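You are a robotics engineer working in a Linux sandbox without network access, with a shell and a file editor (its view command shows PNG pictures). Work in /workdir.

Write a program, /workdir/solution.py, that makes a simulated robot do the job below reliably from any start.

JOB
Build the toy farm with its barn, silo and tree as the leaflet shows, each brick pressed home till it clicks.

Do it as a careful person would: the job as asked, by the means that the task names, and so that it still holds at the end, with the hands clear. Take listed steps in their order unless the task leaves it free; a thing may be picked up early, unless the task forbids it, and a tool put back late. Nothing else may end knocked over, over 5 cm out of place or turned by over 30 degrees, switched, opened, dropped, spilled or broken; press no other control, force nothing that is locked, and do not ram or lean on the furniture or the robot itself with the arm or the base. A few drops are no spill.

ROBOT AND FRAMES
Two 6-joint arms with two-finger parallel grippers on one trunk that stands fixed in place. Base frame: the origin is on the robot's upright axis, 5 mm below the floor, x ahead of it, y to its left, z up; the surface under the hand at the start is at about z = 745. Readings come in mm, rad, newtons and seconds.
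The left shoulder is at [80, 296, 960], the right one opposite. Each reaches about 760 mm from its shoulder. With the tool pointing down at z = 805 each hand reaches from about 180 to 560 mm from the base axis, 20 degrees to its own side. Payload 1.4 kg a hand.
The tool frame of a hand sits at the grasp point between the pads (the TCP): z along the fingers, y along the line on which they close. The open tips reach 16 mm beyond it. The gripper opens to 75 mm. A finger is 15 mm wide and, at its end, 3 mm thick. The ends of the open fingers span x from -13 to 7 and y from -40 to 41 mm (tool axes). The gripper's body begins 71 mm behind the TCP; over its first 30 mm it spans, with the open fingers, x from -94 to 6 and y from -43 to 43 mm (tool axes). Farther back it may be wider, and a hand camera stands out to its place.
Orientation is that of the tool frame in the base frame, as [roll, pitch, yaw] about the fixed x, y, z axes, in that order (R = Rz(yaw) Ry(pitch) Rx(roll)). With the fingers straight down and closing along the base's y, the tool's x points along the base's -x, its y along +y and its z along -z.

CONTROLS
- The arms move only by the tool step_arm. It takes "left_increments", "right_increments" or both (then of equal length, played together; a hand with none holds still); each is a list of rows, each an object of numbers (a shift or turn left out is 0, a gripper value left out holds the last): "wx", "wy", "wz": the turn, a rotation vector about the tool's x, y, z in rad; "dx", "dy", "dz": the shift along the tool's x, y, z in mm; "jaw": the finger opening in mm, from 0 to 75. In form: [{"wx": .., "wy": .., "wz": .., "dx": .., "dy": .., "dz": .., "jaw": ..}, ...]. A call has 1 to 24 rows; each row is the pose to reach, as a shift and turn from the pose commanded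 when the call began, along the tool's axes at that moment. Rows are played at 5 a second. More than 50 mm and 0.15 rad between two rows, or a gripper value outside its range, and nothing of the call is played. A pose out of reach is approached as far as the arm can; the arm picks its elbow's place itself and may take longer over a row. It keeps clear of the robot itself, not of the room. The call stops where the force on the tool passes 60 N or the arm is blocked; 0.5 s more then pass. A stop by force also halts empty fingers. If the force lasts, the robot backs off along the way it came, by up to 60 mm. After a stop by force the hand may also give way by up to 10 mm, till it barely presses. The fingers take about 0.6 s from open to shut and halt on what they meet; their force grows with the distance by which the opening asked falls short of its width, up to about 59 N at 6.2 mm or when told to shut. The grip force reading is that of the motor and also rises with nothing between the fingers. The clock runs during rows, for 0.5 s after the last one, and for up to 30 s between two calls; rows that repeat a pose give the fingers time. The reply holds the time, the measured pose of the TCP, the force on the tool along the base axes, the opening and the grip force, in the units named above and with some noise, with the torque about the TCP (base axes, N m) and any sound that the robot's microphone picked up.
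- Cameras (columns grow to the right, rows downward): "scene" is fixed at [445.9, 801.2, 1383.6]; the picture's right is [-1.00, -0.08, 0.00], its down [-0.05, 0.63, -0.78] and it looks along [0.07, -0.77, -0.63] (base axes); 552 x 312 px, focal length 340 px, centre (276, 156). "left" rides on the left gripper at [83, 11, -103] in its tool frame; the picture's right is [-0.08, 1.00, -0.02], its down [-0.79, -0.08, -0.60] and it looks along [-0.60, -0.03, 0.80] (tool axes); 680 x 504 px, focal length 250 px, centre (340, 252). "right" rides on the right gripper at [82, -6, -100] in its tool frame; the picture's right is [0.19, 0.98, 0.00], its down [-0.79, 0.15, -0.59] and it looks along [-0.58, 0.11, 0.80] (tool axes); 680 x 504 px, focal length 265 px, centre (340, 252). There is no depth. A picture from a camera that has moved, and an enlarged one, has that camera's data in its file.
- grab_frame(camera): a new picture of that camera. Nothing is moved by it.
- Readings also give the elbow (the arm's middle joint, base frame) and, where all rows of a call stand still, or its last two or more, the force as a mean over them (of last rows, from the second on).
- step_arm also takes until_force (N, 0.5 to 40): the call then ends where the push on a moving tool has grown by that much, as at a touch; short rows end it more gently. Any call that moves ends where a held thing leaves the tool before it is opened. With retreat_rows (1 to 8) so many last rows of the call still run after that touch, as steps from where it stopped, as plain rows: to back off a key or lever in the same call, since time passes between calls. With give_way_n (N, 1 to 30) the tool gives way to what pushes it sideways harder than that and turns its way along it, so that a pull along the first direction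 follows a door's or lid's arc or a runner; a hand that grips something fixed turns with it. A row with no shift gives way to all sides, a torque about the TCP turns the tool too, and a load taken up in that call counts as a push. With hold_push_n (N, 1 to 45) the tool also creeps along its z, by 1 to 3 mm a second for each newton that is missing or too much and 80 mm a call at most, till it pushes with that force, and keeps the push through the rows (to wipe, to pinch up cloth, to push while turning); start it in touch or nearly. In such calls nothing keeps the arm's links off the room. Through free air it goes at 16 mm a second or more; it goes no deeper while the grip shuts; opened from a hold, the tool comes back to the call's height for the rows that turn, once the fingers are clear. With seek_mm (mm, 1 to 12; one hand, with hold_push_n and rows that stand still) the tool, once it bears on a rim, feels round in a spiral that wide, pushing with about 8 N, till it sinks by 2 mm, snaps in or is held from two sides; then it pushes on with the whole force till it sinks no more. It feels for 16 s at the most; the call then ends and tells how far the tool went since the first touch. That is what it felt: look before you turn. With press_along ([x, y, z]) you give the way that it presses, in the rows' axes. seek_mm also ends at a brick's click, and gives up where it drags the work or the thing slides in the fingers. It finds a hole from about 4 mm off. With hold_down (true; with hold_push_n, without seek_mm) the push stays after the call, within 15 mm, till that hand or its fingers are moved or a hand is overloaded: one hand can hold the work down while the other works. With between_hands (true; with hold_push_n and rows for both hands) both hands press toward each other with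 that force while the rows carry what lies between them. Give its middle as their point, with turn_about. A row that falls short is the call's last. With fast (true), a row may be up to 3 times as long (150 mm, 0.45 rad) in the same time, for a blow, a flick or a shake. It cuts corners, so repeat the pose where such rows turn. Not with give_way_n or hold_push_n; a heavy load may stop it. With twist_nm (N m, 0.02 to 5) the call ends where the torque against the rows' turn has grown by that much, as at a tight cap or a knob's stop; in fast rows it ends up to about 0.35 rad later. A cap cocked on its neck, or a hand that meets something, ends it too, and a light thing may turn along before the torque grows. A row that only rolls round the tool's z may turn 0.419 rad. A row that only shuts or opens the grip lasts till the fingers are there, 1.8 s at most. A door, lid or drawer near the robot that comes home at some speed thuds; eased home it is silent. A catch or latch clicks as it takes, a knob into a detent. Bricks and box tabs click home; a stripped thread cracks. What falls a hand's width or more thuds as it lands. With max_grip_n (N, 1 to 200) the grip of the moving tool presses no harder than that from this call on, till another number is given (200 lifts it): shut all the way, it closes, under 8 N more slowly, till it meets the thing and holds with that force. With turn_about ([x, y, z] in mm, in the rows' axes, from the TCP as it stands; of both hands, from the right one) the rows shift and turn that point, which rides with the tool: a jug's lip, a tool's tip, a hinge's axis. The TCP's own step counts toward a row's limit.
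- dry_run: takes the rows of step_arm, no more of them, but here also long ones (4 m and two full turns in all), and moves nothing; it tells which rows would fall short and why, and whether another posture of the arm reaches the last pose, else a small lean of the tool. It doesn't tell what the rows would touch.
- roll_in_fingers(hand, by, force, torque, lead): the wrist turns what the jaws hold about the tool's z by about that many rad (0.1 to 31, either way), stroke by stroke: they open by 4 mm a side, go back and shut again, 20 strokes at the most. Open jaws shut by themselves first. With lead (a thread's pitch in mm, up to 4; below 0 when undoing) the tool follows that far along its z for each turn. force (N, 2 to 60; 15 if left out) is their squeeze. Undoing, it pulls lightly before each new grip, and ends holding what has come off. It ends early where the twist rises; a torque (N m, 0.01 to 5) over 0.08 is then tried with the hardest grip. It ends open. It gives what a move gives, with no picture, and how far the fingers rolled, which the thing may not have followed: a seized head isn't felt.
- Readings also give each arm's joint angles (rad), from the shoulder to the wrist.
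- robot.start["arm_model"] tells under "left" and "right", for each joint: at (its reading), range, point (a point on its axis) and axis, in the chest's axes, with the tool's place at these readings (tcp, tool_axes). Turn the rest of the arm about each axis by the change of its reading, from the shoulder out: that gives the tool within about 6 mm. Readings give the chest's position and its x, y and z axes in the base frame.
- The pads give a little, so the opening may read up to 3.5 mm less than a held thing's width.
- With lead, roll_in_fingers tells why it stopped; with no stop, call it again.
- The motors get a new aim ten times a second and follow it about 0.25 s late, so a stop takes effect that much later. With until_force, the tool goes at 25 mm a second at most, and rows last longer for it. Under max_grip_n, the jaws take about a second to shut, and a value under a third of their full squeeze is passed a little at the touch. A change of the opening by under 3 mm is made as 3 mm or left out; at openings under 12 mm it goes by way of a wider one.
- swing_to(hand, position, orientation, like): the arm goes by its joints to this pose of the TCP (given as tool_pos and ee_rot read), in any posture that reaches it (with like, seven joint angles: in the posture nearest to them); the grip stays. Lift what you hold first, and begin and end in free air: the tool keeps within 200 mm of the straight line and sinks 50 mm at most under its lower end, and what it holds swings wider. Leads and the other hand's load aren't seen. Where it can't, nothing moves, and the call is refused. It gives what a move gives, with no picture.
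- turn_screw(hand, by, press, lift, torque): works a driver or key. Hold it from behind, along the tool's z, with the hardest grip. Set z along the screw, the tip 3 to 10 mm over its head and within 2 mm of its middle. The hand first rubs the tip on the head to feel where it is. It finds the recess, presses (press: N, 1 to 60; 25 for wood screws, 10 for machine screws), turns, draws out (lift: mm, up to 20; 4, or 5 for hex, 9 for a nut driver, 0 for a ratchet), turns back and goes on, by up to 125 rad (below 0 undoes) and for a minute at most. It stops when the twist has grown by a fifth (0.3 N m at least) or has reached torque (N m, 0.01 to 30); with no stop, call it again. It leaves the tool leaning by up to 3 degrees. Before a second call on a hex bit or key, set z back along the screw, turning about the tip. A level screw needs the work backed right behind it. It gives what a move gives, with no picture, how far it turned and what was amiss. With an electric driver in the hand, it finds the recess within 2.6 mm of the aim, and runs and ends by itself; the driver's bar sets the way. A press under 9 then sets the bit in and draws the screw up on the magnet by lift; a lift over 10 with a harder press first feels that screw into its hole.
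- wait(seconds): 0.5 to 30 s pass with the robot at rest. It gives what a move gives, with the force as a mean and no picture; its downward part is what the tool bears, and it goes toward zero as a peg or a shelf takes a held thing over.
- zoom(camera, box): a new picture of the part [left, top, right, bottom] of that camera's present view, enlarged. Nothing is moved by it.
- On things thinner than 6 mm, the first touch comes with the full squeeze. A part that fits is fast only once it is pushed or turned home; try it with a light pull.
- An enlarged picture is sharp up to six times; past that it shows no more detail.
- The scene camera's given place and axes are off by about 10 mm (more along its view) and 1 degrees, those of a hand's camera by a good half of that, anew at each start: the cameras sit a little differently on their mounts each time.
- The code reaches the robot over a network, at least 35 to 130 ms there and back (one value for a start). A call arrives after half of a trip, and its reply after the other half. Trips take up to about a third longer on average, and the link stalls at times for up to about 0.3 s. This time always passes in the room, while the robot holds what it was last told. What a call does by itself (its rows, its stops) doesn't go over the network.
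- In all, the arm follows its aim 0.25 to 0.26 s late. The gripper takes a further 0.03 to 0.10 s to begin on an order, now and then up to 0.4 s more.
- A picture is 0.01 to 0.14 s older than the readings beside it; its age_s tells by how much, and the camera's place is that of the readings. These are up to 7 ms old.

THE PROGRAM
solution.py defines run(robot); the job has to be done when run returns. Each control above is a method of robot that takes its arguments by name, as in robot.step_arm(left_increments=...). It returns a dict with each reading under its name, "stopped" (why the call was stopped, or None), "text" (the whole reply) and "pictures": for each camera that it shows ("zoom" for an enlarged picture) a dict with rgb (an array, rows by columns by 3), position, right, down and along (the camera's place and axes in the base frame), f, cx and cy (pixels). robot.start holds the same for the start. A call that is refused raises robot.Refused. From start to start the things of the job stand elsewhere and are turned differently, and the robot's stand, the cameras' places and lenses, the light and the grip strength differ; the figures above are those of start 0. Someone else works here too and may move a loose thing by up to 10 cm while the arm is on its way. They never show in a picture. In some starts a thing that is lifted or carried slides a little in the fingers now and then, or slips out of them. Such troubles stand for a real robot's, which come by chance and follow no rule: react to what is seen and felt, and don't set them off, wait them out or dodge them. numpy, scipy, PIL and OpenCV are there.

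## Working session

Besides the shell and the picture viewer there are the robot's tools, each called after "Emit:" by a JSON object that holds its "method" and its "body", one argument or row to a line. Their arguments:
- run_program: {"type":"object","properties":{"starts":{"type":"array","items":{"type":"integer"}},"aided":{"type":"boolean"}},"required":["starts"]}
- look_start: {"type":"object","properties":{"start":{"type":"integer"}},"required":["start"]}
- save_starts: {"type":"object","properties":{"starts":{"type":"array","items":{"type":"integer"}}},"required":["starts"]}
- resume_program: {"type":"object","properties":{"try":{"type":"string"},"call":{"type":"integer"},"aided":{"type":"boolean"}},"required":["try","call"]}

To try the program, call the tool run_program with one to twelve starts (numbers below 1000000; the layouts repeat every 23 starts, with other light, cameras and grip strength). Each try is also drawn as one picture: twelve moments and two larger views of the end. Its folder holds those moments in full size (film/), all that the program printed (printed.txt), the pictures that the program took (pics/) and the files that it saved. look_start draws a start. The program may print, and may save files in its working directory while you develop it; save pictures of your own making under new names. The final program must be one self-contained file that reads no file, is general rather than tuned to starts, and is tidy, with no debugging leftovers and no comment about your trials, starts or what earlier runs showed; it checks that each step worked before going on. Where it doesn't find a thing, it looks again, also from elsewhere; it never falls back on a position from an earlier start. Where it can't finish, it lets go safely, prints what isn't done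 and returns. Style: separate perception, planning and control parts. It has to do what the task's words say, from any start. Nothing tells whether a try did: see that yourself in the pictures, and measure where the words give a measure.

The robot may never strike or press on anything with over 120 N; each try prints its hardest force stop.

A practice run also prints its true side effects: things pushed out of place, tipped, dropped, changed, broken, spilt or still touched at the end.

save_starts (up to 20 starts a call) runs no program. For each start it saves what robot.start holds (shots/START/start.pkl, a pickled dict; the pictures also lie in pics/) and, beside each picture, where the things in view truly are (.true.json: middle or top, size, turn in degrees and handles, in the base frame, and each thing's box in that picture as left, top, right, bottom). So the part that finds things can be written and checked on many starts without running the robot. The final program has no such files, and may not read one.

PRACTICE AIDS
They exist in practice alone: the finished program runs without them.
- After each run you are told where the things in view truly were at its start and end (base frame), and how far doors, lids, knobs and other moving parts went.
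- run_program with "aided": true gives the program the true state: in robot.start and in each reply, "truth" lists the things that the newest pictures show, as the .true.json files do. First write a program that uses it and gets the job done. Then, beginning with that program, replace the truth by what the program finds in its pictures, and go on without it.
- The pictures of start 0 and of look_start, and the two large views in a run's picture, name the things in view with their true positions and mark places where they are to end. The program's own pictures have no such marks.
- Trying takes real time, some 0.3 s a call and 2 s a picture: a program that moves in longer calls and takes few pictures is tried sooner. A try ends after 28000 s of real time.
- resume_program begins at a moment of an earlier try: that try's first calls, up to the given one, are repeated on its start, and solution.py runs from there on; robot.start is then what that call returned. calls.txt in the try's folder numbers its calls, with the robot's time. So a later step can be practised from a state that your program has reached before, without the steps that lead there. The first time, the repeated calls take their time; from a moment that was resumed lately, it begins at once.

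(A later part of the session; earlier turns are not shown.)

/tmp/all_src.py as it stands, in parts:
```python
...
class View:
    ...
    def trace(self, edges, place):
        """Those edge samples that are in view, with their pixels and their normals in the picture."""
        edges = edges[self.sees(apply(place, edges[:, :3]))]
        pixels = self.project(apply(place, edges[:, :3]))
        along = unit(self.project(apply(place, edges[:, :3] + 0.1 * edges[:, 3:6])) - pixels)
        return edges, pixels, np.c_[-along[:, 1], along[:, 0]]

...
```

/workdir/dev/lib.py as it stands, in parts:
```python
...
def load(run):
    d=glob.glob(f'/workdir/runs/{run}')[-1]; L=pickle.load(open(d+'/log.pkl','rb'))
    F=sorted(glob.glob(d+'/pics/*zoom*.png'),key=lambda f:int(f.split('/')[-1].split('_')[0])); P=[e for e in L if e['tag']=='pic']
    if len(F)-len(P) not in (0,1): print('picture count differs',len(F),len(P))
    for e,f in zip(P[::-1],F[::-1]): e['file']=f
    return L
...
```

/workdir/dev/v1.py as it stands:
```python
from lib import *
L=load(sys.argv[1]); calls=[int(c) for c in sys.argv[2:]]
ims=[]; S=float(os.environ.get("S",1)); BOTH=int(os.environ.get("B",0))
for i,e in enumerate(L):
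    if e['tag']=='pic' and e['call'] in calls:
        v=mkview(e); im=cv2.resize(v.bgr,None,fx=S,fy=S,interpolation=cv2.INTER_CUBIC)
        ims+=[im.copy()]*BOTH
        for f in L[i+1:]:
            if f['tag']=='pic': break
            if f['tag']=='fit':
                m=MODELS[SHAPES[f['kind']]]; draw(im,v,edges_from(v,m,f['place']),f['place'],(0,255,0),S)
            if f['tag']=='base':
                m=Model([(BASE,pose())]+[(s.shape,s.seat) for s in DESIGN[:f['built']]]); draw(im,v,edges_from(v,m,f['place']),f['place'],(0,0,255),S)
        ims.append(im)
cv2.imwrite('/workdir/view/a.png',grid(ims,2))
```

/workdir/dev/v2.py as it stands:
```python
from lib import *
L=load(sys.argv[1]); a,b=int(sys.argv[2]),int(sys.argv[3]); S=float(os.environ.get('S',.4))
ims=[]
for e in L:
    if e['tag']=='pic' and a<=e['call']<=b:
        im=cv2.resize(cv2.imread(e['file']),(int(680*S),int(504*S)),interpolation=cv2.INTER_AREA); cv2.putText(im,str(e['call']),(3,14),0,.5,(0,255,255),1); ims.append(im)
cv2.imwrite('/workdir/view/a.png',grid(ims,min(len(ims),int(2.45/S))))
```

Emit:
{"method": "run_program", "body": {
  "starts": [67,47,49,66],
  "aided": true
}}

```text
start 67: the program ran to its end; ended at 1242 s after 1158 calls; force stops 0; side effects: none; picture: runs/018_start67/film.png
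truly, at the start (base frame, mm): beige base plate middle [409.0, -100.0, 745.0], turned 124.0 degrees; red two-by-three brick middle [331.0, -432.0, 751.0], turned 139.0 degrees; red two-by-three brick middle [532.0, -529.0, 751.0], turned -75.0 degrees; yellow two-by-two brick middle [448.0, 388.0, 751.0], turned -18.0 degrees; red two-by-three brick middle [319.0, 122.0, 751.0], turned -23.0 degrees; red two-by-three brick middle [379.0, 235.0, 751.0], turned -18.0 degrees; white three-by-six building plate middle [551.0, 396.0, 745.0], turned -161.0 degrees; red two-by-three brick middle [583.0, 327.0, 751.0], turned -161.0 degrees; grey two-by-three sloped brick middle [501.0, 184.0, 751.0], turned -60.0 degrees; grey two-by-three sloped brick middle [472.0, -389.0, 751.0], turned -163.0 degrees; grey two-by-three sloped brick middle [594.0, -83.0, 751.0], turned -160.0 degrees; grey two-by-three sloped brick middle [400.0, -454.0, 751.0], turned -19.0 degrees; white two-by-three building tile middle [330.0, 305.0, 743.0], turned -128.0 degrees; blue round brick middle [497.0, -292.0, 751.0], turned -102.0 degrees; white round brick middle [409.0, -271.0, 751.0], turned -123.0 degrees; blue round brick middle [307.0, -214.0, 751.0], turned 104.0 degrees
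truly, at the end (base frame, mm): beige base plate middle [383.0, -113.0, 745.0], turned 98.0 degrees; red two-by-three brick middle [397.0, -46.0, 758.0], turned -172.0 degrees; red two-by-three brick middle [407.0, -110.0, 777.0], turned 8.0 degrees; yellow two-by-two brick middle [410.0, -77.0, 758.0], turned -82.0 degrees; red two-by-three brick middle [407.0, -110.0, 758.0], turned -172.0 degrees; red two-by-three brick middle [397.0, -46.0, 777.0], turned -172.0 degrees; white three-by-six building plate middle [402.0, -78.0, 790.0], turned 98.0 degrees; red two-by-three brick middle [402.0, -78.0, 803.0], turned -172.0 degrees; grey two-by-three sloped brick middle [404.0, -94.0, 822.0], turned -82.0 degrees; grey two-by-three sloped brick middle [407.0, -110.0, 803.0], turned -82.0 degrees; grey two-by-three sloped brick middle [397.0, -46.0, 803.0], turned 98.0 degrees; white two-by-three building tile middle [402.0, -78.0, 833.0], turned -171.0 degrees; blue round brick middle [424.0, -172.0, 796.0], turned -172.0 degrees; white round brick middle [424.0, -172.0, 777.0], turned -82.0 degrees; blue round brick middle [424.0, -172.0, 758.0], turned 98.0 degrees; white round brick middle [424.0, -172.0, 815.0], turned 98.0 degrees
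Setback: the white plate is not between the fingers.
Setback: the white tile of step 7 did not click.
Not done:

start 47: the program ran to its end; ended at 1445 s after 1326 calls; force stops 0; side effects: none; picture: runs/018_start47/film.png
truly, at the start (base frame, mm): beige base plate middle [494.0, -114.0, 749.0], turned -65.0 degrees; red two-by-three brick middle [466.0, -401.0, 755.0], turned -61.0 degrees; red two-by-three brick middle [498.0, 335.0, 755.0], turned -112.0 degrees; yellow two-by-two brick middle [320.0, -175.0, 755.0], turned -127.0 degrees; red two-by-three brick middle [671.0, 124.0, 755.0], turned -145.0 degrees; red two-by-three brick middle [606.0, 86.0, 755.0], turned -138.0 degrees; white three-by-six building plate middle [677.0, 347.0, 749.0], turned 138.0 degrees; red two-by-three brick middle [371.0, -398.0, 755.0], turned 178.0 degrees; grey two-by-three sloped brick middle [526.0, -488.0, 755.0], turned -117.0 degrees; grey two-by-three sloped brick middle [535.0, 136.0, 755.0], turned -8.0 degrees; grey two-by-three sloped brick middle [500.0, -250.0, 755.0], turned 3.0 degrees; grey two-by-three sloped brick middle [768.0, 222.0, 755.0], turned 34.0 degrees; white two-by-three building tile middle [392.0, 66.0, 747.0], turned -35.0 degrees; blue round brick middle [284.0, -529.0, 755.0], turned -139.0 degrees; white round brick middle [333.0, -244.0, 755.0], turned 143.0 degrees; blue round brick middle [551.0, -300.0, 755.0], turned -171.0 degrees
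truly, at the end (base frame, mm): beige base plate middle [622.0, 220.0, 749.0], turned 2.0 degrees; red two-by-three brick middle [558.0, 242.0, 781.0], turned -88.0 degrees; yellow two-by-two brick middle [589.0, 251.0, 762.0], turned -178.0 degrees; white three-by-six building plate middle [590.0, 243.0, 794.0], turned -178.0 degrees; red two-by-three brick middle [558.0, 242.0, 762.0], turned -88.0 degrees; grey two-by-three sloped brick middle [574.0, 242.0, 826.0], turned -178.0 degrees; grey two-by-three sloped brick middle [622.0, 244.0, 807.0], turned 2.0 degrees; grey two-by-three sloped brick middle [558.0, 242.0, 807.0], turned -178.0 degrees; grey two-by-three sloped brick middle [606.0, 243.0, 826.0], turned 2.0 degrees; white two-by-three building tile middle [590.0, 243.0, 837.0], turned 92.0 degrees; blue round brick middle [285.0, -528.0, 755.0], turned -150.0 degrees; white round brick middle [333.0, -244.0, 755.0], turned 143.0 degrees; blue round brick middle [551.0, -300.0, 755.0], turned -171.0 degrees; white round brick middle [438.0, -527.0, 755.0], turned 4.0 degrees; grey round brick middle [504.0, 74.0, 755.0], turned -95.0 degrees; brown round brick middle [571.0, 340.0, 755.0], turned 41.0 degrees
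Setback: the red brick is not where it was.
Setback: the left arm did not get there: stopped in row 2 (left hand): the arm was blocked; the commanded pose is now the measured one.
Setback: the base plate is not where it was.
Setback: the base plate was not found.
Setback: something lies where the white plate was to go.
Setback: something lies where the white plate was to go.
Setback: something lies where the white plate was to go.
Setback: something lies where the white plate was to go.
Setback: something lies where the white plate was to go.
Setback: something lies where the white plate was to go.
Setback: something lies where the white plate was to go.
Setback: something lies where the white plate was to go.
Setback: something lies where the white plate was to go.
Setback: something lies where the white plate was to go.
Setback: something lies where the white plate was to go.
Setback: the base plate is not where it was.
Setback: the grey slope is not between the fingers.
Setback: the grey slope of step 6 did not click.
Giving up: there was no headway.
Not done: blue round of step 8, white round of step 8, blue round of step 9, white round of step 9, grey round of step 9, brown round of step 10, green beam of step 10, green brick of step 10

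start 49: the program ran to its end; ended at 466 s after 324 calls; force stops 0; side effects: none; picture: runs/018_start49/film.png
truly, at the start (base frame, mm): beige base plate middle [585.0, -14.0, 747.0], turned -3.0 degrees; red two-by-three brick middle [355.0, -239.0, 753.0], turned -96.0 degrees; red two-by-three brick middle [545.0, -305.0, 753.0], turned -59.0 degrees; yellow two-by-two brick middle [531.0, 123.0, 753.0], turned -137.0 degrees; red two-by-three brick middle [588.0, -193.0, 753.0], turned -45.0 degrees; red two-by-three brick middle [555.0, 470.0, 753.0], turned 172.0 degrees; white three-by-six building plate middle [305.0, 420.0, 747.0], turned 97.0 degrees; red two-by-three brick middle [342.0, 193.0, 753.0], turned -27.0 degrees; grey two-by-three sloped brick middle [426.0, 168.0, 753.0], turned -44.0 degrees; grey two-by-three sloped brick middle [426.0, -120.0, 753.0], turned -5.0 degrees; grey two-by-three sloped brick middle [350.0, 114.0, 753.0], turned 11.0 degrees; grey two-by-three sloped brick middle [391.0, 420.0, 753.0], turned -97.0 degrees; white two-by-three building tile middle [411.0, 281.0, 745.0], turned -3.0 degrees; blue round brick middle [359.0, 40.0, 753.0], turned -86.0 degrees; white round brick middle [686.0, 311.0, 753.0], turned -135.0 degrees; blue round brick middle [435.0, 107.0, 753.0], turned -69.0 degrees
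truly, at the end (base frame, mm): beige base plate middle [543.0, 91.0, 747.0], turned -30.0 degrees; red two-by-three brick middle [355.0, -239.0, 753.0], turned -96.0 degrees; red two-by-three brick middle [545.0, -305.0, 753.0], turned -59.0 degrees; yellow two-by-two brick middle [531.0, 134.0, 760.0], turned -120.0 degrees; red two-by-three brick middle [588.0, -193.0, 753.0], turned -45.0 degrees; red two-by-three brick middle [555.0, 470.0, 753.0], turned 172.0 degrees; white three-by-six building plate middle [305.0, 420.0, 747.0], turned 97.0 degrees; red two-by-three brick middle [499.0, 143.0, 760.0], turned -120.0 degrees; grey two-by-three sloped brick middle [426.0, 168.0, 753.0], turned -44.0 degrees; grey two-by-three sloped brick middle [426.0, -120.0, 753.0], turned -5.0 degrees; grey two-by-three sloped brick middle [350.0, 114.0, 753.0], turned 11.0 degrees; grey two-by-three sloped brick middle [332.0, 224.0, 753.0], turned 150.0 degrees; white two-by-three building tile middle [411.0, 281.0, 745.0], turned -3.0 degrees; blue round brick middle [527.0, 239.0, 753.0], turned -30.0 degrees; white round brick middle [686.0, 311.0, 753.0], turned -135.0 degrees; blue round brick middle [435.0, 107.0, 753.0], turned -69.0 degrees
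Setback: the base plate is not where it was.
Setback: something lies where the yellow brick was to go.
Setback: the white plate cannot be reached.
Setback: the white plate cannot be reached.
Setback: the white plate cannot be reached.
Setback: the white plate cannot be reached.
Setback: the white plate cannot be reached.
Setback: the white plate cannot be reached.
Setback: the white plate cannot be reached.
Setback: the white plate cannot be reached.
Setback: the white plate cannot be reached.
Setback: the white plate cannot be reached.
Setback: the white plate cannot be reached.
Setback: the white plate cannot be reached.
Setback: the white plate cannot be reached.
Setback: the white plate cannot be reached.
Setback: the white plate cannot be reached.
Setback: the white plate cannot be reached.
Setback: the white plate cannot be reached.
Setback: the white plate cannot be reached.
Setback: the white plate cannot be reached.
Setback: the white plate cannot be reached.
Setback: the white plate cannot be reached.
Setback: the white plate cannot be reached.
Setback: the white plate cannot be reached.
Giving up: the white plate cannot be reached.
Not done: red brick of step 2, red brick of step 3, red brick of step 3, white plate of step 4, grey slope of step 5, red brick of step 5, grey slope of step 5, grey slope of step 6, grey slope of step 6, white tile of step 7, blue round of step 8, white round of step 8, blue round of step 9, white round of step 9, grey round of step 9, brown round of step 10, green beam of step 10, green brick of step 10

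start 66: the program ran to its end; ended at 1014 s after 881 calls; force stops 0; side effects: none; picture: runs/018_start66/film.png
truly, at the start (base frame, mm): beige base plate middle [454.0, 151.0, 749.0], turned 9.0 degrees; red two-by-three brick middle [405.0, 602.0, 755.0], turned -136.0 degrees; red two-by-three brick middle [627.0, 172.0, 755.0], turned -27.0 degrees; yellow two-by-two brick middle [446.0, -338.0, 755.0], turned -76.0 degrees; red two-by-three brick middle [605.0, 347.0, 755.0], turned -177.0 degrees; red two-by-three brick middle [429.0, 457.0, 755.0], turned 2.0 degrees; white three-by-six building plate middle [760.0, 457.0, 749.0], turned -39.0 degrees; red two-by-three brick middle [378.0, -96.0, 755.0], turned -34.0 degrees; grey two-by-three sloped brick middle [455.0, 32.0, 755.0], turned -55.0 degrees; grey two-by-three sloped brick middle [571.0, 498.0, 755.0], turned 67.0 degrees; grey two-by-three sloped brick middle [373.0, -164.0, 755.0], turned 9.0 degrees; grey two-by-three sloped brick middle [557.0, -178.0, 755.0], turned -18.0 degrees; white two-by-three building tile middle [712.0, 278.0, 747.0], turned 6.0 degrees; blue round brick middle [451.0, -32.0, 755.0], turned 159.0 degrees; white round brick middle [743.0, 367.0, 755.0], turned 41.0 degrees; blue round brick middle [630.0, -45.0, 755.0], turned -78.0 degrees
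truly, at the end (base frame, mm): beige base plate middle [451.0, 152.0, 749.0], turned 9.0 degrees; red two-by-three brick middle [518.0, 138.0, 781.0], turned -81.0 degrees; red two-by-three brick middle [486.0, 133.0, 807.0], turned 98.0 degrees; yellow two-by-two brick middle [488.0, 125.0, 762.0], turned -81.0 degrees; red two-by-three brick middle [455.0, 128.0, 781.0], turned 98.0 degrees; red two-by-three brick middle [518.0, 138.0, 762.0], turned -81.0 degrees; white three-by-six building plate middle [486.0, 133.0, 794.0], turned 9.0 degrees; red two-by-three brick middle [455.0, 128.0, 762.0], turned 98.0 degrees; grey two-by-three sloped brick middle [518.0, 138.0, 807.0], turned 9.0 degrees; grey two-by-three sloped brick middle [502.0, 135.0, 826.0], turned 9.0 degrees; grey two-by-three sloped brick middle [455.0, 128.0, 807.0], turned -171.0 degrees; grey two-by-three sloped brick middle [471.0, 131.0, 826.0], turned -171.0 degrees; white two-by-three building tile middle [486.0, 133.0, 836.0], turned -82.0 degrees; blue round brick middle [393.0, 111.0, 762.0], turned -171.0 degrees; white round brick middle [393.0, 111.0, 819.0], turned 9.0 degrees; blue round brick middle [393.0, 111.0, 800.0], turned -81.0 degrees
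Setback: the red brick is not where it was.
Not done:
```

View /workdir/runs/018_start66/film.png

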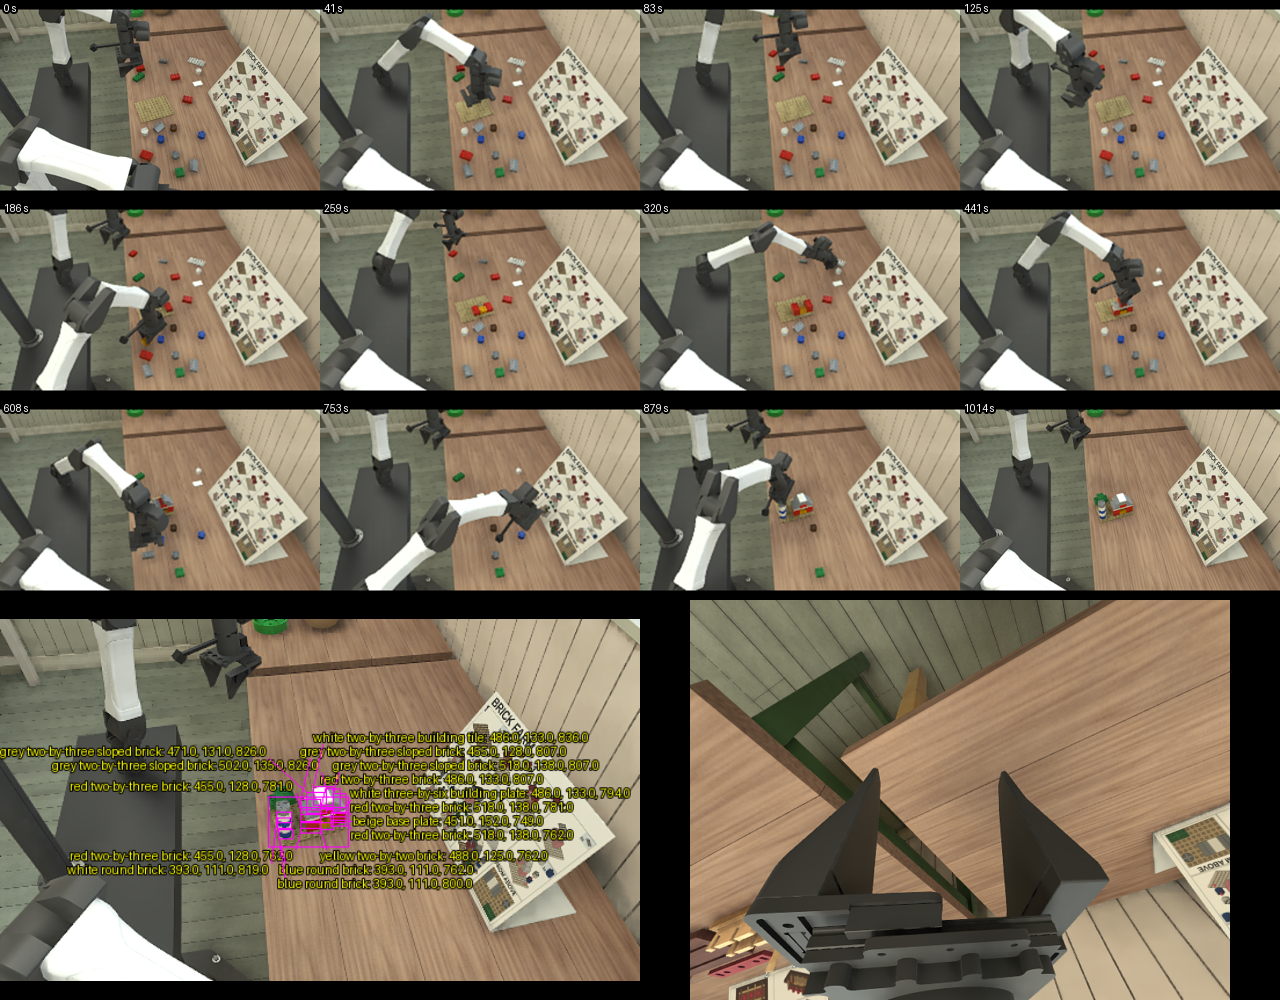

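```bash
cd /workdir && cat > dev/tr.sh <<'E'
#!/bin/bash
# tr.sh RUN FROM TO [all]: trace lines between calls
awk -v a=$2 -v b=$3 '{c=substr($1,2)+0; if(c>=a&&c<=b)print}' /workdir/runs/$1/trace.txt | if [ -z "$4" ]; then grep -v "^\[[0-9 s]*\]     "; else cat; fi | sed 's/  */ /g; s/\[ /[/g; s/\. /  /g; s/  */ /g' | cut -c1-${W:-170}
E
chmod +x dev/tr.sh; dev/tr.sh 018_start49 70 290 | grep -v "in hand\|aligned\|  new\| new "| head -70
```

```text
[88 115s] base shift [-192 24 0] worst 0.13 unmoved [50.]
[88 115s] ferry cost 2.18
[88 115s] PICK blue round left [360 42.2 750.2] tilt 8.0 width 31.5
[91 126s] approach True [-2.6 -2.7 0.2] -0.1
[94 128s] low look 0.85 0.59 [0.1 -0.3 0.5 -0.2 -0 -0 ] z 0.21
[95 130s] gripped 30.4 [-1 -0.7 0.2 0.1 -0.5 0.1]
[96 131s] PUT blue round [525.2 240.8 741 ]
[99 136s] put z -0.08
[102 140s] base shift [-192 24 0] worst 0.13 unmoved [50.]
[102 140s] SHIFT BASE right [-192 24 0] [-8 0 9.9 0 141 0 ]
[106 152s] sighting 0.43 [0.1 -0.2 0.3 -0 -0.1 -0 ]
[110 155s] base contact [-2.8 -1.2 0.6 -0.2 0.4 0.2]
[112 162s] base end 0.0 [4.8 0.6 1 0.2 -0.6 -0.2]
[117 169s] sighting 0.93 [0 -0 -0.7 -0.1 0 -0 ]
[117 169s] base left [-7.6 -0.7 -0.4 -0.2 -0 -1 ]
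[117 169s] base shift [0 0 0] worst 0.14 unmoved [0.1]
[117 169s] PICK red brick left [341.1 193.9 750.4] tilt 8.0 width 31.5
[120 179s] approach True [-0.3 -1.3 0 ] -0.0
[123 181s] low look 0.93 0.69 [0.1 0.1 0.2 -0.1 -0 -0.1] z -0.25
[125 183s] gripped 30.4 [0.1 0 -0.6 -0.1 0 0.1]
[126 184s] PLACE red brick of step 2 left [0 0 0.]
[128 188s] sighting 0.87 [0.7 1.4 -0 0.2 -0.2 0 ]
[128 188s] hover [3.4 3.4 19 0.1 -0.6 0.6]
[140 197s] touch red brick [-0.07, -0.36, 2.72, -0.67, 0.22, -0.07] [1 0.1 8 ]
[141 198s] TEXT step_arm ['heard: click']
[141 198s] press red brick True 18 [-1.1 1.4 8 ]
[144 202s] PICK yellow brick left [528 123.6 750 ] tilt 16.0 width 31.5
[146 205s] approach True [0.5 -1.3 0.9] -0.08
[149 208s] low look 0.76 0.86 [0.4 0.3 -0.3 -0.1 -0.1 0.1] z -0.76
[151 210s] gripped 30.4 [-0.3 -0.3 0.3 0 -0.1 0 ]
[152 211s] PLACE yellow brick of step 2 left [1 0 0.]
[154 215s] sighting 0.22 [-0 0 -0.1 0.1 0.1 -0 ]
[154 215s] hover [-1.8 -7 32.3 -0.2 0.5 0 ]
[169 225s] base refit weak (np.float32(0.33538485), np.float32(0.59687275), 0.34096692111959287)
[169 225s] SETBACK the base plate is not where it was
[173 231s] base stepped [128 -112 0 0 0 0.]
[173 231s] base refit weak (np.float32(-0.044985637), np.float32(-0.12868926), 0.025830258302583026)
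[174 231s] base stepped [112 112 0 0 0 0.]
[174 231s] base refit weak (0.0, 0.0, 0.0)
[175 231s] base stepped [-80 -80 -0 0 0 0.]
[175 231s] base refit weak (0.0, 0.0, 0.0)
[177 234s] base stepped [-128 128 0 0 0 0.]
[177 234s] base refit weak (0.0, 0.0, 0.0)
[178 234s] base stepped [-128 128 0 0 0 0.]
[178 234s] base refit weak (0.0, 0.0, 0.0)
[179 234s] base stepped [-48 -64 0 0 0 0.]
[179 234s] base refit weak (0.0, 0.0, 0.0)
[181 237s] base stepped [-64 80 0 0 0 0.]
[181 237s] base refit weak (0.0, 0.0, 0.0)
[182 237s] base stepped [-64 80 0 0 0 0.]
[182 237s] base refit weak (0.0, 0.0, 0.0)
[183 237s] base refit weak (0.0, 0.0, 0.0)
[185 240s] base stepped [-32 -64 -0 0 0 0.]
[185 240s] base refit weak (0.0, 0.0, 0.0)
[186 240s] base stepped [-128 -128 0 0 0 0.]
[186 240s] base refit weak (0.0, 0.0, 0.0)
[187 240s] base refit weak (0.0, 0.0, 0.0)
[187 240s] base stepped [80 80 0 0 0 0.]
[189 244s] base stepped [-32 48 0 0 0 0.]
[189 244s] base refit weak (0.0, 0.0, 0.0)
[189 244s] base stepped [-16 0 0 0 0 0.]
[190 244s] base stepped [0 16 0 0 0 0.]
[190 244s] base refit weak (0.0, 0.0, 0.0)
[190 244s] base stepped [96 112 -0 0 0 0.]
[191 244s] base stepped [-32 32 0 0 0 0.]
[191 244s] base refit weak (0.0, 0.0, 0.0)
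[193 249s] base stepped [48 -128 0 0 0 0.]
[193 249s] base refit weak (np.float32(-0.11358906), np.float32(0.05624907), 0.09592424866200082)
[194 249s] base stepped [64 64 0 0 0 0.]
[194 249s] base refit weak (0.0, 0.0, 0.0)
```

```bash
cd /workdir && dev/tr.sh 018_start49 154 172 | head -30; dev/tr.sh 018_start49 195 300 | grep -v "stepped\|refit weak\|in hand" | head -30; cd dev; S=0.4 python v2.py 018_start49 100 183
```

```text
[154 215s] in hand 0.92 0.64 [-0.1 0 -1.1 0.1 -0.2 -0 ]
[154 215s] sighting 0.22 [-0 0 -0.1 0.1 0.1 -0 ]
[154 215s] hover [-1.8 -7 32.3 -0.2 0.5 0 ]
[158 218s] in hand 0.37 0.75 [-0.7 0 0.7 -0.3 -0.3 -0.1]
[158 218s] aligned [-0.75, -0.69, 5.37, -0.22, -0.34, -0.01]
[163 221s] in hand 0.34 0.73 [0.5 0 -0.5 0.2 0.3 0 ]
[163 221s] aligned [-1.09, -1.86, 5.34, 0.19, -0.27, -0.11]
[165 222s] in hand 0.42 0.74 [-0.8 -0 0.8 -0.2 -0.5 -0.1]
[165 222s] aligned [-0.02, -1.61, 4.63, 0.01, -0.62, 0.0]
[167 223s] in hand 0.28 0.75 [0.4 -0 -0.4 0.2 0.3 0 ]
[167 223s] aligned [-0.25, -0.52, 4.85, 0.57, -0.37, -0.18]
[169 225s] in hand 0.44 0.76 [0.7 0.1 -0.7 -0.2 0.3 -0 ]
[169 225s] base refit weak (np.float32(0.33538485), np.float32(0.59687275), 0.34096692111959287)
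[169 225s] SETBACK the base plate is not where it was
[211 262s] sighting 1.22 [-0 0 0 0 0.3 -0 ]
[211 262s] ferry cost 1.63
[211 262s] PUT yellow brick [525.2 132.8 741.9]
[214 269s] TEXT step_arm ['heard: click']
[214 269s] put z 6.02
[214 269s] SETBACK something lies where the yellow brick was to go
[219 275s] base shift [120 -24 0] worst 0.06 unmoved []
[219 275s] ferry cost 2.43
[219 275s] PICK grey slope left [389.5 420.9 749.8] tilt 8.0 width 47.5
[221 283s] approach True [-0.9 -1.4 -0.1] 0.19
[224 285s] low look 0.65 0.57 [0.4 0.3 0.3 -0.2 0 -0.1] z -1.62
[226 287s] gripped 46.4 [1.4 1.5 0.9 -0.2 0.3 0.1]
[227 288s] PUT grey slope [327.2 222.8 741.9]
[230 296s] put z -0.39
[233 299s] base shift [120 -24 0] worst 0.06 unmoved []
[235 304s] SETBACK the white plate cannot be reached
[237 307s] base shift [120 -24 0] worst 0.06 unmoved []
[239 312s] SETBACK the white plate cannot be reached
[241 315s] base shift [120 -24 0] worst 0.06 unmoved []
[243 319s] SETBACK the white plate cannot be reached
[245 322s] base shift [120 -24 0] worst 0.06 unmoved []
[247 326s] SETBACK the white plate cannot be reached
[249 329s] base shift [120 -24 0] worst 0.06 unmoved []
[251 333s] SETBACK the white plate cannot be reached
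[253 336s] base shift [120 -24 0] worst 0.06 unmoved []
[255 340s] SETBACK the white plate cannot be reached
[257 343s] base shift [120 -24 0] worst 0.06 unmoved []
[259 347s] SETBACK the white plate cannot be reached
[261 350s] base shift [120 -24 0] worst 0.06 unmoved []
[263 354s] SETBACK the white plate cannot be reached
```

View /workdir/view/a.png

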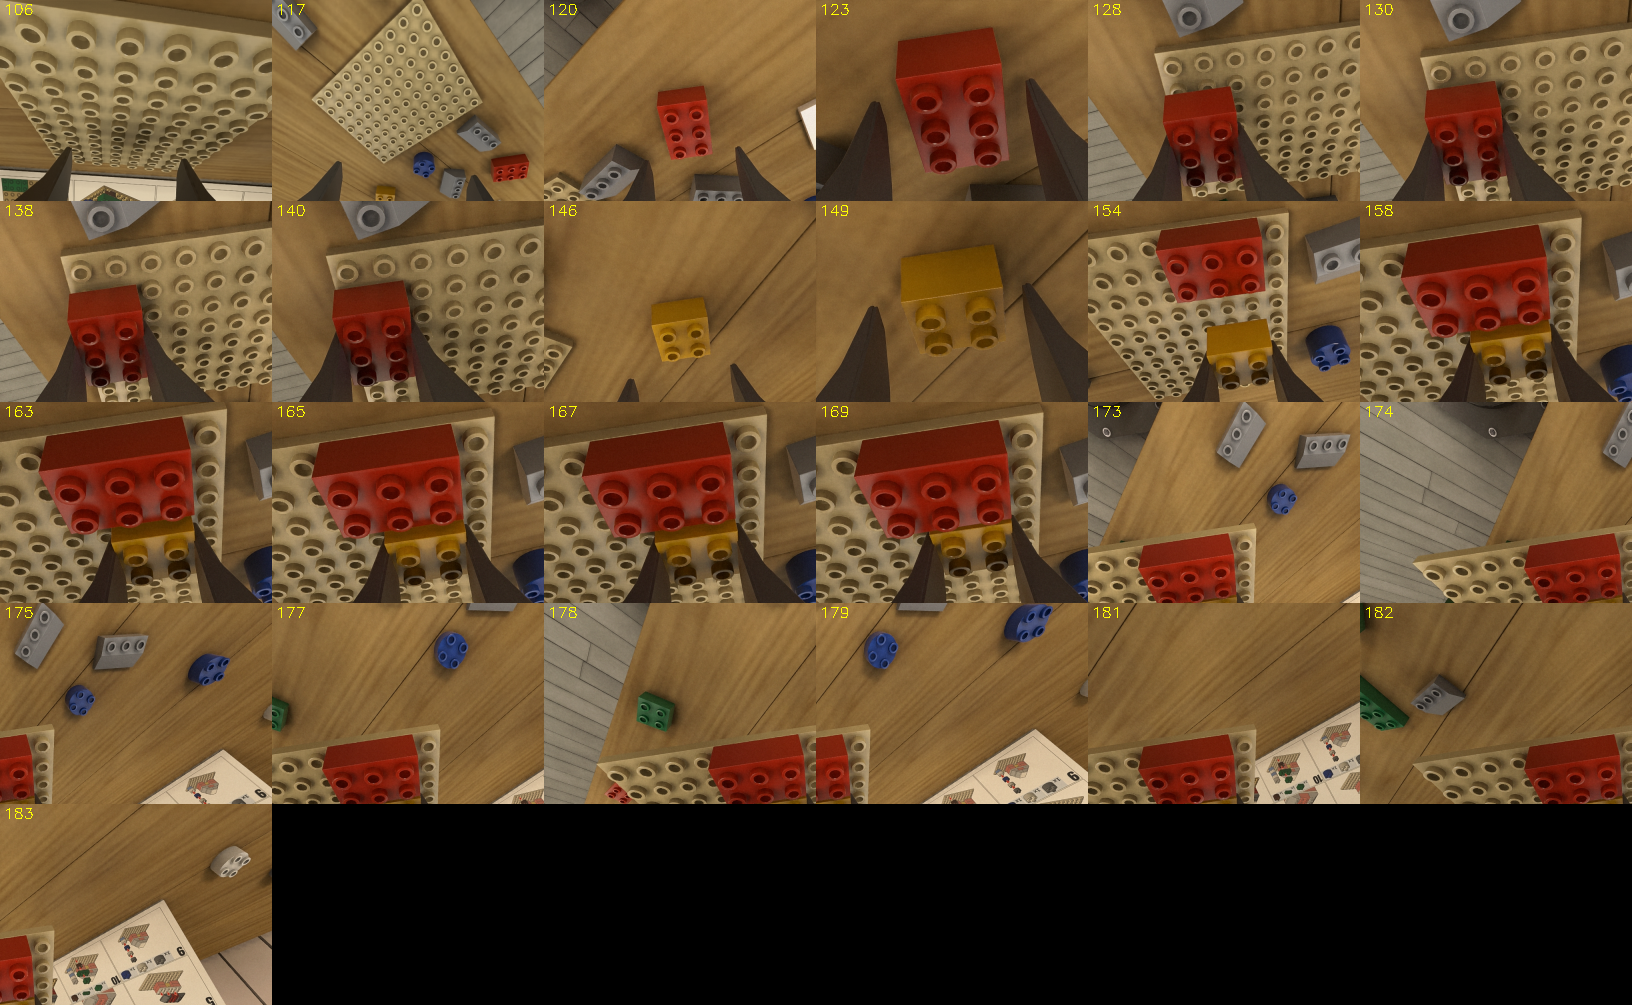

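```bash
cd /workdir/dev; S=1.2 python v1.py 018_start49 158 167; python - <<'E'
from lib import *
for r in ('018_start49','018_start47','018_start66','018_start67'):
    L=load(r); a=np.array([[e['built'],e['outline'],e['studs'],e['share']] for e in L if e['tag']=='base'])
    print(r)
    for k in (1,2,3): print(' ',' '.join('%2d'%(100*a[a[:,0]==b,k].min()) for b in np.unique(a[:,0])))
E
cd ..; W=140 dev/tr.sh 018_start47 0 2000 | grep "SETBACK\|PICK\|DRAG\|SHIFT\|refit weak.*0\.[2-9]\|drag" | awk '!/something lies/' | head -70
```

```text
018_start49
  80 53
  101 45
  38 34
018_start47
  87 86 82 86 82 85 62 84 53 81 48 74
  91 96 93 99 96 99 77 87 64 90 55 86
  40 36 39 38 52 48 52 65 60 65 71 81
018_start66
  76 96 92 90 75 69 78 82 80 78 74 60 77 76 79 83 74 77 76 77
  103 102 100 96 95 104 98 98 104 97 100 87 100 104 101 103 100 101 100 99
  43 45 37 48 64 40 48 59 61 50 63 73 26 36 53 72 85 22 29 42
018_start67
  92 90 91 87 75 78 45 77 78 80 67 59 78 74 69 74 76 76 70 73
  99 101 99 101 98 100 82 97 94 98 87 88 105 104 104 104 106 100 101 91
  40 35 41 23 65 43 49 67 58 73 67 79 29 39 49 65 73 19 43 41
[84 111s] SHIFT BASE right [-48 -24 0] [8 0 6.4 0 180 0 ]
[95 132s] PICK red brick right [370.3 -398.9 751.1] tilt 8.0 width 31.5
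[145 176s] PICK yellow brick right [319 -175.8 752.3] tilt 8.0 width 31.5
[185 215s] PICK red brick right [465.2 -402.5 751.3] tilt 8.0 width 47.5
[213 248s] PICK red brick left [499.6 338 753.1] tilt 24.0 width 47.5
[238 278s] PICK red brick left [605.6 87.9 751.3] tilt 32.0 width 47.5
[252 294s] PICK red brick right [374.1 -6.1 752 ] tilt 8.0 width 31.5
[255 305s] SETBACK the red brick is not where it was
[257 308s] PICK red brick right [409.8 9.7 752.4] tilt 8.0 width 47.5
[293 352s] DRAG white plate left [677 349.3 745.6] [-83.6 -98.1 0 ] [0.5 0 -0.9]
[295 359s] drag contact [-1.1 0.7 -1.5 -0.3 -0.2 0.3] [0.8 -0.1 5.1]
[296 362s] drag end [1.3 3.3 -3 0.3 -0.3 0.4] [4.5 -0.6 2.2]
[300 369s] PICK white plate left [599.2 262.5 744.8] tilt 24.0 width 47.5
[329 397s] SETBACK the left arm did not get there: stopped in row 2 (left hand): the arm was blocked; the commanded pose is now the measured
[335 404s] base refit weak (np.float32(0.020917125), np.float32(0.24060057), 0.230690537084399)
[335 404s] SETBACK the base plate is not where it was
[355 422s] base refit weak (np.float32(0.11993888), np.float32(0.021778664), 0.7159716758457907)
[385 448s] SETBACK the base plate was not found
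[467 570s] PICK grey slope right [499.7 -251.1 752.2] tilt 8.0 width 47.5
[479 589s] SETBACK the base plate is not where it was
[483 596s] base refit weak (np.float32(-0.008581738), np.float32(0.01803707), 0.23969631236442515)
[497 613s] PICK green beam left [445.3 182.8 752.7] tilt 16.0 width 31.5
[515 641s] PICK grey slope left [535.8 137.5 752.6] tilt 24.0 width 47.5
[520 647s] SETBACK the grey slope is not between the fingers
[522 649s] PICK grey slope left [571.2 117.5 752.5] tilt 24.0 width 47.5
[537 668s] DRAG red brick left [669.9 126 751.5] [-97.9 -24.5 0 ] [0.6 -0.2 -0.8]
[539 675s] drag contact [-1.1 0.8 -3.9 -0.1 0.1 -0.1] [-5.5 1.6 6 ]
[540 678s] drag end [-0.1 3.8 -1.9 0.2 -0 0 ] [3.4 -0.2 1.4]
[544 685s] PICK red brick left [577.2 105.6 751.6] tilt 24.0 width 47.5
[559 704s] PICK grey slope left [374.7 -77.6 752.6] tilt 16.0 width 47.5
[588 734s] PICK red brick left [353.7 -168.1 752.6] tilt 24.0 width 47.5
[640 781s] PICK grey slope left [552.8 34.5 752.1] tilt 24.0 width 47.5
[677 814s] PICK grey slope right [524.8 -489.2 751.9] tilt 8.0 width 47.5
[693 840s] PICK grey slope left [356.1 -113.8 753.3] tilt 24.0 width 47.5
[726 877s] DRAG grey slope left [765.9 222.2 752.1] [-56.3 128.2 0 ] [0.7 -0.1 -0.7]
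[728 885s] drag contact [-2 -0.8 -5.3 0.2 0.4 -0 ] [0.9 -0.5 1.7]
[729 889s] drag end [-5.5 -3.9 -10.2 -0.2 1.6 -0.2] [5 0.6 -0.9]
[735 897s] DRAG grey slope left [700.7 325.3 753.2] [-93.6 49.2 0 ] [0.6 0 -0.8]
[737 904s] drag contact [-2.2 -0.9 -2.6 0.1 0.4 -0.3] [-0.9 -0.7 4.1]
[738 907s] drag end [0.9 -2.3 0.4 0.1 -0.4 -0.3] [5.6 0.6 -0.2]
[742 914s] PICK grey slope left [611.9 371.2 752.6] tilt 24.0 width 47.5
[770 937s] base refit weak (np.float32(0.23169024), np.float32(0.4653642), 0.7539592760180995)
[794 955s] base refit weak (np.float32(0.18241034), np.float32(0.6687152), 0.7656765676567657)
[849 995s] base refit weak (np.float32(0.09218388), np.float32(0.25431082), 0.7265993265993266)
[887 1023s] base refit weak (np.float32(0.39219934), np.float32(0.39969116), 0.7561489810260014)
[889 1026s] SETBACK the grey slope of step 6 did not click
[951 1072s] base refit weak (np.float32(0.0042198473), np.float32(0.20408842), 0.31975867269984914)
[957 1079s] PICK white tile left [393.9 65.1 746.8] tilt 24.0 width 47.5
[973 1100s] base refit weak (np.float32(0.39278767), np.float32(0.027626783), 0.8798334324806663)
[996 1118s] PICK blue round right [282.4 -530.1 752.5] tilt 8.0 width 31.5
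[1011 1137s] PICK blue round right [284.7 -527 753.3] tilt 8.0 width 31.5
[1025 1151s] PICK blue round right [283.8 -527.6 753.3] tilt 8.0 width 31.5
[1038 1164s] PICK blue round right [285.4 -528.5 753.3] tilt 8.0 width 31.5
[1052 1178s] PICK blue round right [284.6 -526.4 753.3] tilt 8.0 width 31.5
[1067 1192s] PICK blue round right [284.5 -527.6 753.3] tilt 8.0 width 31.5
[1080 1204s] PICK blue round right [283.9 -526.5 753.3] tilt 8.0 width 31.5
[1093 1217s] PICK blue round right [284.3 -527.8 753.3] tilt 8.0 width 31.5
[1108 1231s] PICK blue round right [283.9 -527 753.3] tilt 8.0 width 31.5
[1121 1244s] PICK blue round right [284.3 -528.5 753.3] tilt 8.0 width 31.5
[1135 1258s] PICK blue round right [284.9 -528.2 753.3] tilt 8.0 width 31.5
[1148 1271s] PICK blue round right [282.7 -526.2 753.3] tilt 8.0 width 31.5
[1161 1283s] PICK blue round right [284.4 -528 753.3] tilt 8.0 width 31.5
[1175 1297s] PICK blue round right [284.8 -527 753.3] tilt 8.0 width 31.5
[1190 1311s] PICK blue round right [283.5 -526.6 753.3] tilt 8.0 width 31.5
[1203 1324s] PICK blue round right [284.4 -527.2 753.3] tilt 8.0 width 31.5
[1216 1336s] PICK blue round right [283.2 -526.6 753.3] tilt 8.0 width 31.5
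[1229 1349s] PICK blue round right [284.7 -528.4 753.3] tilt 8.0 width 31.5
[1243 1362s] PICK blue round right [283.6 -527.8 753.3] tilt 8.0 width 31.5
[1260 1378s] PICK blue round right [285.1 -527 753.3] tilt 8.0 width 31.5
[1273 1390s] PICK blue round right [285.3 -527.1 753.3] tilt 8.0 width 31.5
```

View /workdir/view/a.png

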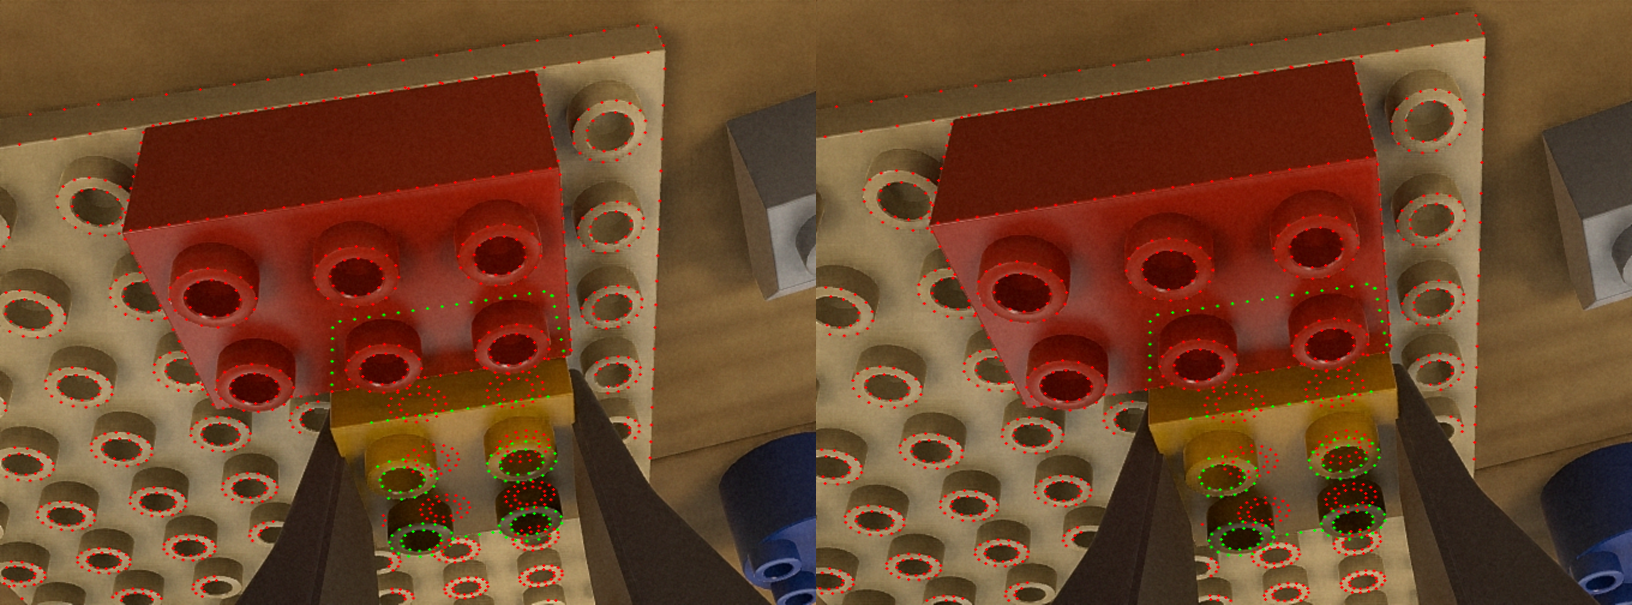

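```bash
cd /workdir; dev/tr.sh 018_start47 300 331 | grep -v "in hand"; sed -n '323,332p' runs/018_start47/calls.txt | cut -c1-250; echo; grep -n "SETBACK" runs/018_start67/trace.txt; for r in 47 66 67; do grep " press \| touch " runs/018_start$r/trace.txt | sed 's/  */ /g' | awk '{ if ($3=="touch") {printf "%s/%s z=%s ", $4,$5,$8} else {printf "%s%s; ", substr($6,1,1),$7} }'; echo; echo; done
```

```text
[300 369s] PICK white plate left [599.2 262.5 744.8] tilt 24.0 width 47.5
[302 372s] approach True [-0.6 -0.9 -0.5] -0.06
[305 374s] low look 0.97 0.98 [0.4 0.3 0.9 -0 -0.1 0 ] z -0.5
[307 376s] gripped 46.6 [0.2 0.3 0.8 0 -0.1 0.1]
[308 378s] PLACE white plate of step 4 left [0 0 0.]
[310 382s] sighting 2.81 [-0 0 1.4 0.1 -0.1 0 ]
[310 382s] hover [0.4 -2.1 19.9 -0.1 -0.3 0.2]
[315 385s] aligned [-0.66, -0.32, 6.64, -0.3, 0.05, 0.0]
[320 388s] aligned [2.05, 0.72, 10.97, -0.08, -0.29, -0.02]
[322 390s] touch white plate [-0.1, -0.02, 3.64, -0.36, 0.29, -0.02] [2.8 -2.7 10.9]
[328 397s] TEXT step_arm ['stops so far: 1', 'stopped in row 2 (left hand): the arm was blocked; the commanded pose is now the measured one']
[329 397s] TEXT swing_to ['stops so far: 1']
[329 397s] SETBACK the left arm did not get there: stopped in row 2 (left hand): the arm was blocked; the commanded pose is now the measured one
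[330 399s] TEXT step_arm ['stops so far: 1']
[331 400s] TEXT step_arm ['stops so far: 1']
323 391.0 s step_arm
324 392.1 s step_arm
325 393.1 s step_arm
326 394.1 s step_arm
327 395.1 s step_arm
328 396.6 s step_arm
329 397.4 s swing_to
330 398.6 s step_arm
331 399.8 s step_arm
332 401.8 s step_arm

252:[258 326s] SETBACK the white plate is not between the fingers
891:[822 862s] SETBACK the white tile of step 7 did not click
red/brick z=2.99, T30; yellow/brick z=2.75, F46; red/brick z=3.18, T30; red/brick z=3.53, T30; red/brick z=3.36, T30; white/plate z=3.64, grey/slope z=3.33, T30; red/brick z=3.28, T30; grey/slope z=2.89, T30; grey/slope z=3.37, T30; grey/slope z=6.36, grey/slope z=6.65, grey/slope z=7.03, grey/slope z=8.76, grey/slope z=7.01, grey/slope z=6.82, grey/slope z=3.32, T30; white/tile z=3.53, T30; 

red/brick z=2.85, T24; yellow/brick z=2.82, T24; red/brick z=2.92, T24; red/brick z=3.17, T24; red/brick z=3.38, T24; white/plate z=3.45, T38; grey/slope z=3.13, T24; red/brick z=2.83, T24; grey/slope z=3.08, T24; grey/slope z=4.15, grey/slope z=3.07, T24; grey/slope z=3.25, T24; white/tile z=3.26, T24; blue/round z=2.61, T18; white/round z=1.62, T18; blue/round z=2.65, T18; white/round z=2.98, T24; white/round z=2.57, T18; brown/round z=0.52, T18; green/beam z=1.03, T18; T12; 

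red/brick z=2.99, T24; yellow/brick z=2.76, T24; red/brick z=2.72, T24; red/brick z=3.08, T24; red/brick z=4.27, red/brick z=3.47, T24; white/plate z=4.49, white/plate z=3.88, T46; grey/slope z=3.43, F46; grey/slope z=0.61, T38; red/brick z=3.23, T24; grey/slope z=3.41, T46; grey/slope z=3.56, T24; grey/slope z=5.55, grey/slope z=5.23, grey/slope z=4.6, grey/slope z=3.31, T38; white/tile z=5.62, white/tile z=4.39, white/tile z=4.18, white/tile z=7.66, white/tile z=8.4, white/tile z=6.4, white/tile z=6.75, white/tile z=2.92, T38; blue/round z=2.73, T30; white/round z=3.05, T24; blue/round z=2.63, T46; white/round z=3.07, T24; white/round z=2.98, T24; brown/round z=0.33, T24; green/beam z=2.64, T18; green/brick z=0.93, T18; 
```

```bash
cd /workdir; dev/tr.sh 018_start47 155 186 | grep -v "in hand"; grep " press " runs/018_start47/trace.txt runs/018_start67/trace.txt | sed 's/  */ /g' | cut -d' ' -f4- | tr '\n' ';'; echo;  dev/tr.sh 018_start67 250 400 | grep -v "in hand\|sighting"
```

```text
[155 191s] sighting 0.61 [0 -0 0.3 -0.1 -0.1 0 ]
[155 191s] hover [-1.9 2.2 31.5 0.5 -0.2 0 ]
[159 194s] aligned [-0.23, 2.09, 7.14, 0.08, -0.01, 0.08]
[164 197s] aligned [-1.06, -0.51, 7.72, -0.93, -0.06, -0.13]
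[167 199s] aligned [-2.35, 0.48, 7.53, -0.43, 0.43, -0.07]
[173 203s] aligned [-3.17, 0.21, 9.64, -0.87, 0.36, -0.18]
[175 204s] touch yellow brick [0.22, 0.58, 2.75, -0.32, -0.97, -0.38] [-0.9 -0.1 9 ]
[181 210s] press yellow brick False 46 [3.6 4.7 45.4]
[185 215s] PICK red brick right [465.2 -402.5 751.3] tilt 8.0 width 47.5
red brick True 30 [-1.4 -0.4 22.1];yellow brick False 46 [ 3.6 4.7 45.4];red brick True 30 [-3.5 -0.2 21.4];red brick True 30 [-1.1 -0.8 21.9];red brick True 30 [-1.9 0.2 21.5];grey slope True 30 [ 3. 0.7 23.3];red brick True 30 [ 4.3 -0.6 23.1];grey slope True 30 [-3.6 0.1 21.3];grey slope True 30 [ 0.5 -0.7 21.5];grey slope True 30 [-0.6 0.4 21. ];white tile True 30 [ 2.6 -1.3 21.8];red brick True 24 [-2.6 -2.2 14.4];yellow brick True 24 [-3.6 2.7 15.7];red brick True 24 [-0.3 2.2 15. ];red brick True 24 [ 2.2 -0.5 16.2];red brick True 24 [ 0.8 0.2 13.9];white plate True 46 [-2.2 1.6 35.6];grey slope False 46 [ 1.7 -1.1 43.6];grey slope True 38 [ 1.1 -1.1 27.6];red brick True 24 [-2.5 1.2 14.8];grey slope True 46 [ 1. 3. 46.];grey slope True 24 [-0.1 -0.3 14.9];grey slope True 38 [-5.3 2.7 27.1];white tile True 38 [ 3.3 -2.1 27.9];blue round True 30 [-0.2 0.2 21.8];white round True 24 [-1.3 -0.8 15.3];blue round True 46 [ 0.3 -0.8 33.6];white round True 24 [ 0.2 1.7 15.7];white round True 24 [-2.9 -1.4 13.1];brown round True 24 [ 0.4 0.2 17.8];green beam True 18 [ 2.8 -3.3 11.1];green brick True 18 [ 0.5 1.3 11.1];
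[252 315s] PICK white plate left [547.9 398.9 748.5] tilt 16.0 width 47.5
[255 323s] approach True [4.3 2.4 -3.4] 0.35
[258 326s] low look 0.32 0.34 [-0.8 0.4 2.2 0.1 -0.1 -0.1] z 3.61
[258 326s] SETBACK the white plate is not between the fingers
[260 328s] SEARCH ['white plate'] [552.3 401.2 745.1]
[262 331s] new white plate [548.3 399.5 749.4] 18.03 0.97 1.06 []
[262 331s] PICK white plate left [548.3 399.5 749.4] tilt 16.0 width 47.5
[264 334s] approach True [4.8 0.5 -4.6] -0.08
[267 336s] low look 0.42 0.31 [-1.3 1.5 1.3 -0.1 -0.2 0.2] z 2.41
[274 343s] gripped 46.8 [1.4 2.2 2.7 -0.1 0.2 -0.1]
[275 344s] PLACE white plate of step 4 left [0 0 0.]
[277 348s] hover [3.1 -0.8 16.1 -0.1 -1.1 0.8]
[280 350s] aligned [-2.64, 0.52, 11.85, 0.12, 0.61, -0.15]
[285 354s] aligned [2.45, 0.02, 12.76, -0.06, -0.54, -0.22]
[296 362s] aligned [2.55, 0.95, 12.49, 0.16, -0.58, -0.12]
[298 364s] touch white plate [0.52, 0.53, 4.49, 0.07, 0.06, -0.11] [0 0.6 8.3]
[301 366s] aligned [-0.18, 0.17, 6.25, -0.01, 0.37, -0.3]
[306 370s] aligned [0.47, 0.25, 6.64, 0.02, 0.26, -0.3]
[308 372s] touch white plate [-0.03, -0.04, 3.88, -0.03, 0.62, 0.0] [-4.6 3 7 ]
[313 378s] TEXT step_arm ['heard: click']
[313 378s] press white plate True 46 [-2.2 1.6 35.6]
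[316 382s] PICK grey slope right [394.8 -452.6 749 ] tilt 8.0 width 47.5
[319 390s] approach True [0.5 -0.3 1.6] -0.19
[322 393s] low look 0.83 0.89 [0.3 0.5 -0.1 -0.2 -0.3 0.1] z 0.48
[324 395s] gripped 46.8 [-0.4 0.1 1 0.1 -0.1 0.1]
[325 396s] PLACE grey slope of step 5 right [0 0 0.]
[328 403s] hover [1.1 -2.6 18.2 -0.4 -0.4 -0.4]
[330 404s] aligned [-0.45, 0.27, 7.48, -0.58, -0.42, -0.39]
[339 411s] aligned [0.54, -0.42, 6.32, -0.38, -0.53, -0.12]
[341 412s] aligned [-0.04, -0.48, 6.28, -0.37, -0.39, -0.05]
[343 414s] touch grey slope [0.22, -0.16, 3.43, 0.28, -0.5, 0.01] [-1.6 0.1 7.5]
[349 421s] press grey slope False 46 [1.7 -1.1 43.6]
[359 428s] aligned [1.2, 0.14, -1.14, 0.18, -0.11, -0.06]
[372 438s] aligned [-0.0, -0.27, 0.69, -0.21, -0.34, -0.41]
[385 449s] aligned [0.05, -0.23, 0.6, -0.1, -0.26, -0.35]
[398 459s] aligned [-0.01, -0.27, 0.69, -0.16, -0.3, -0.37]
```

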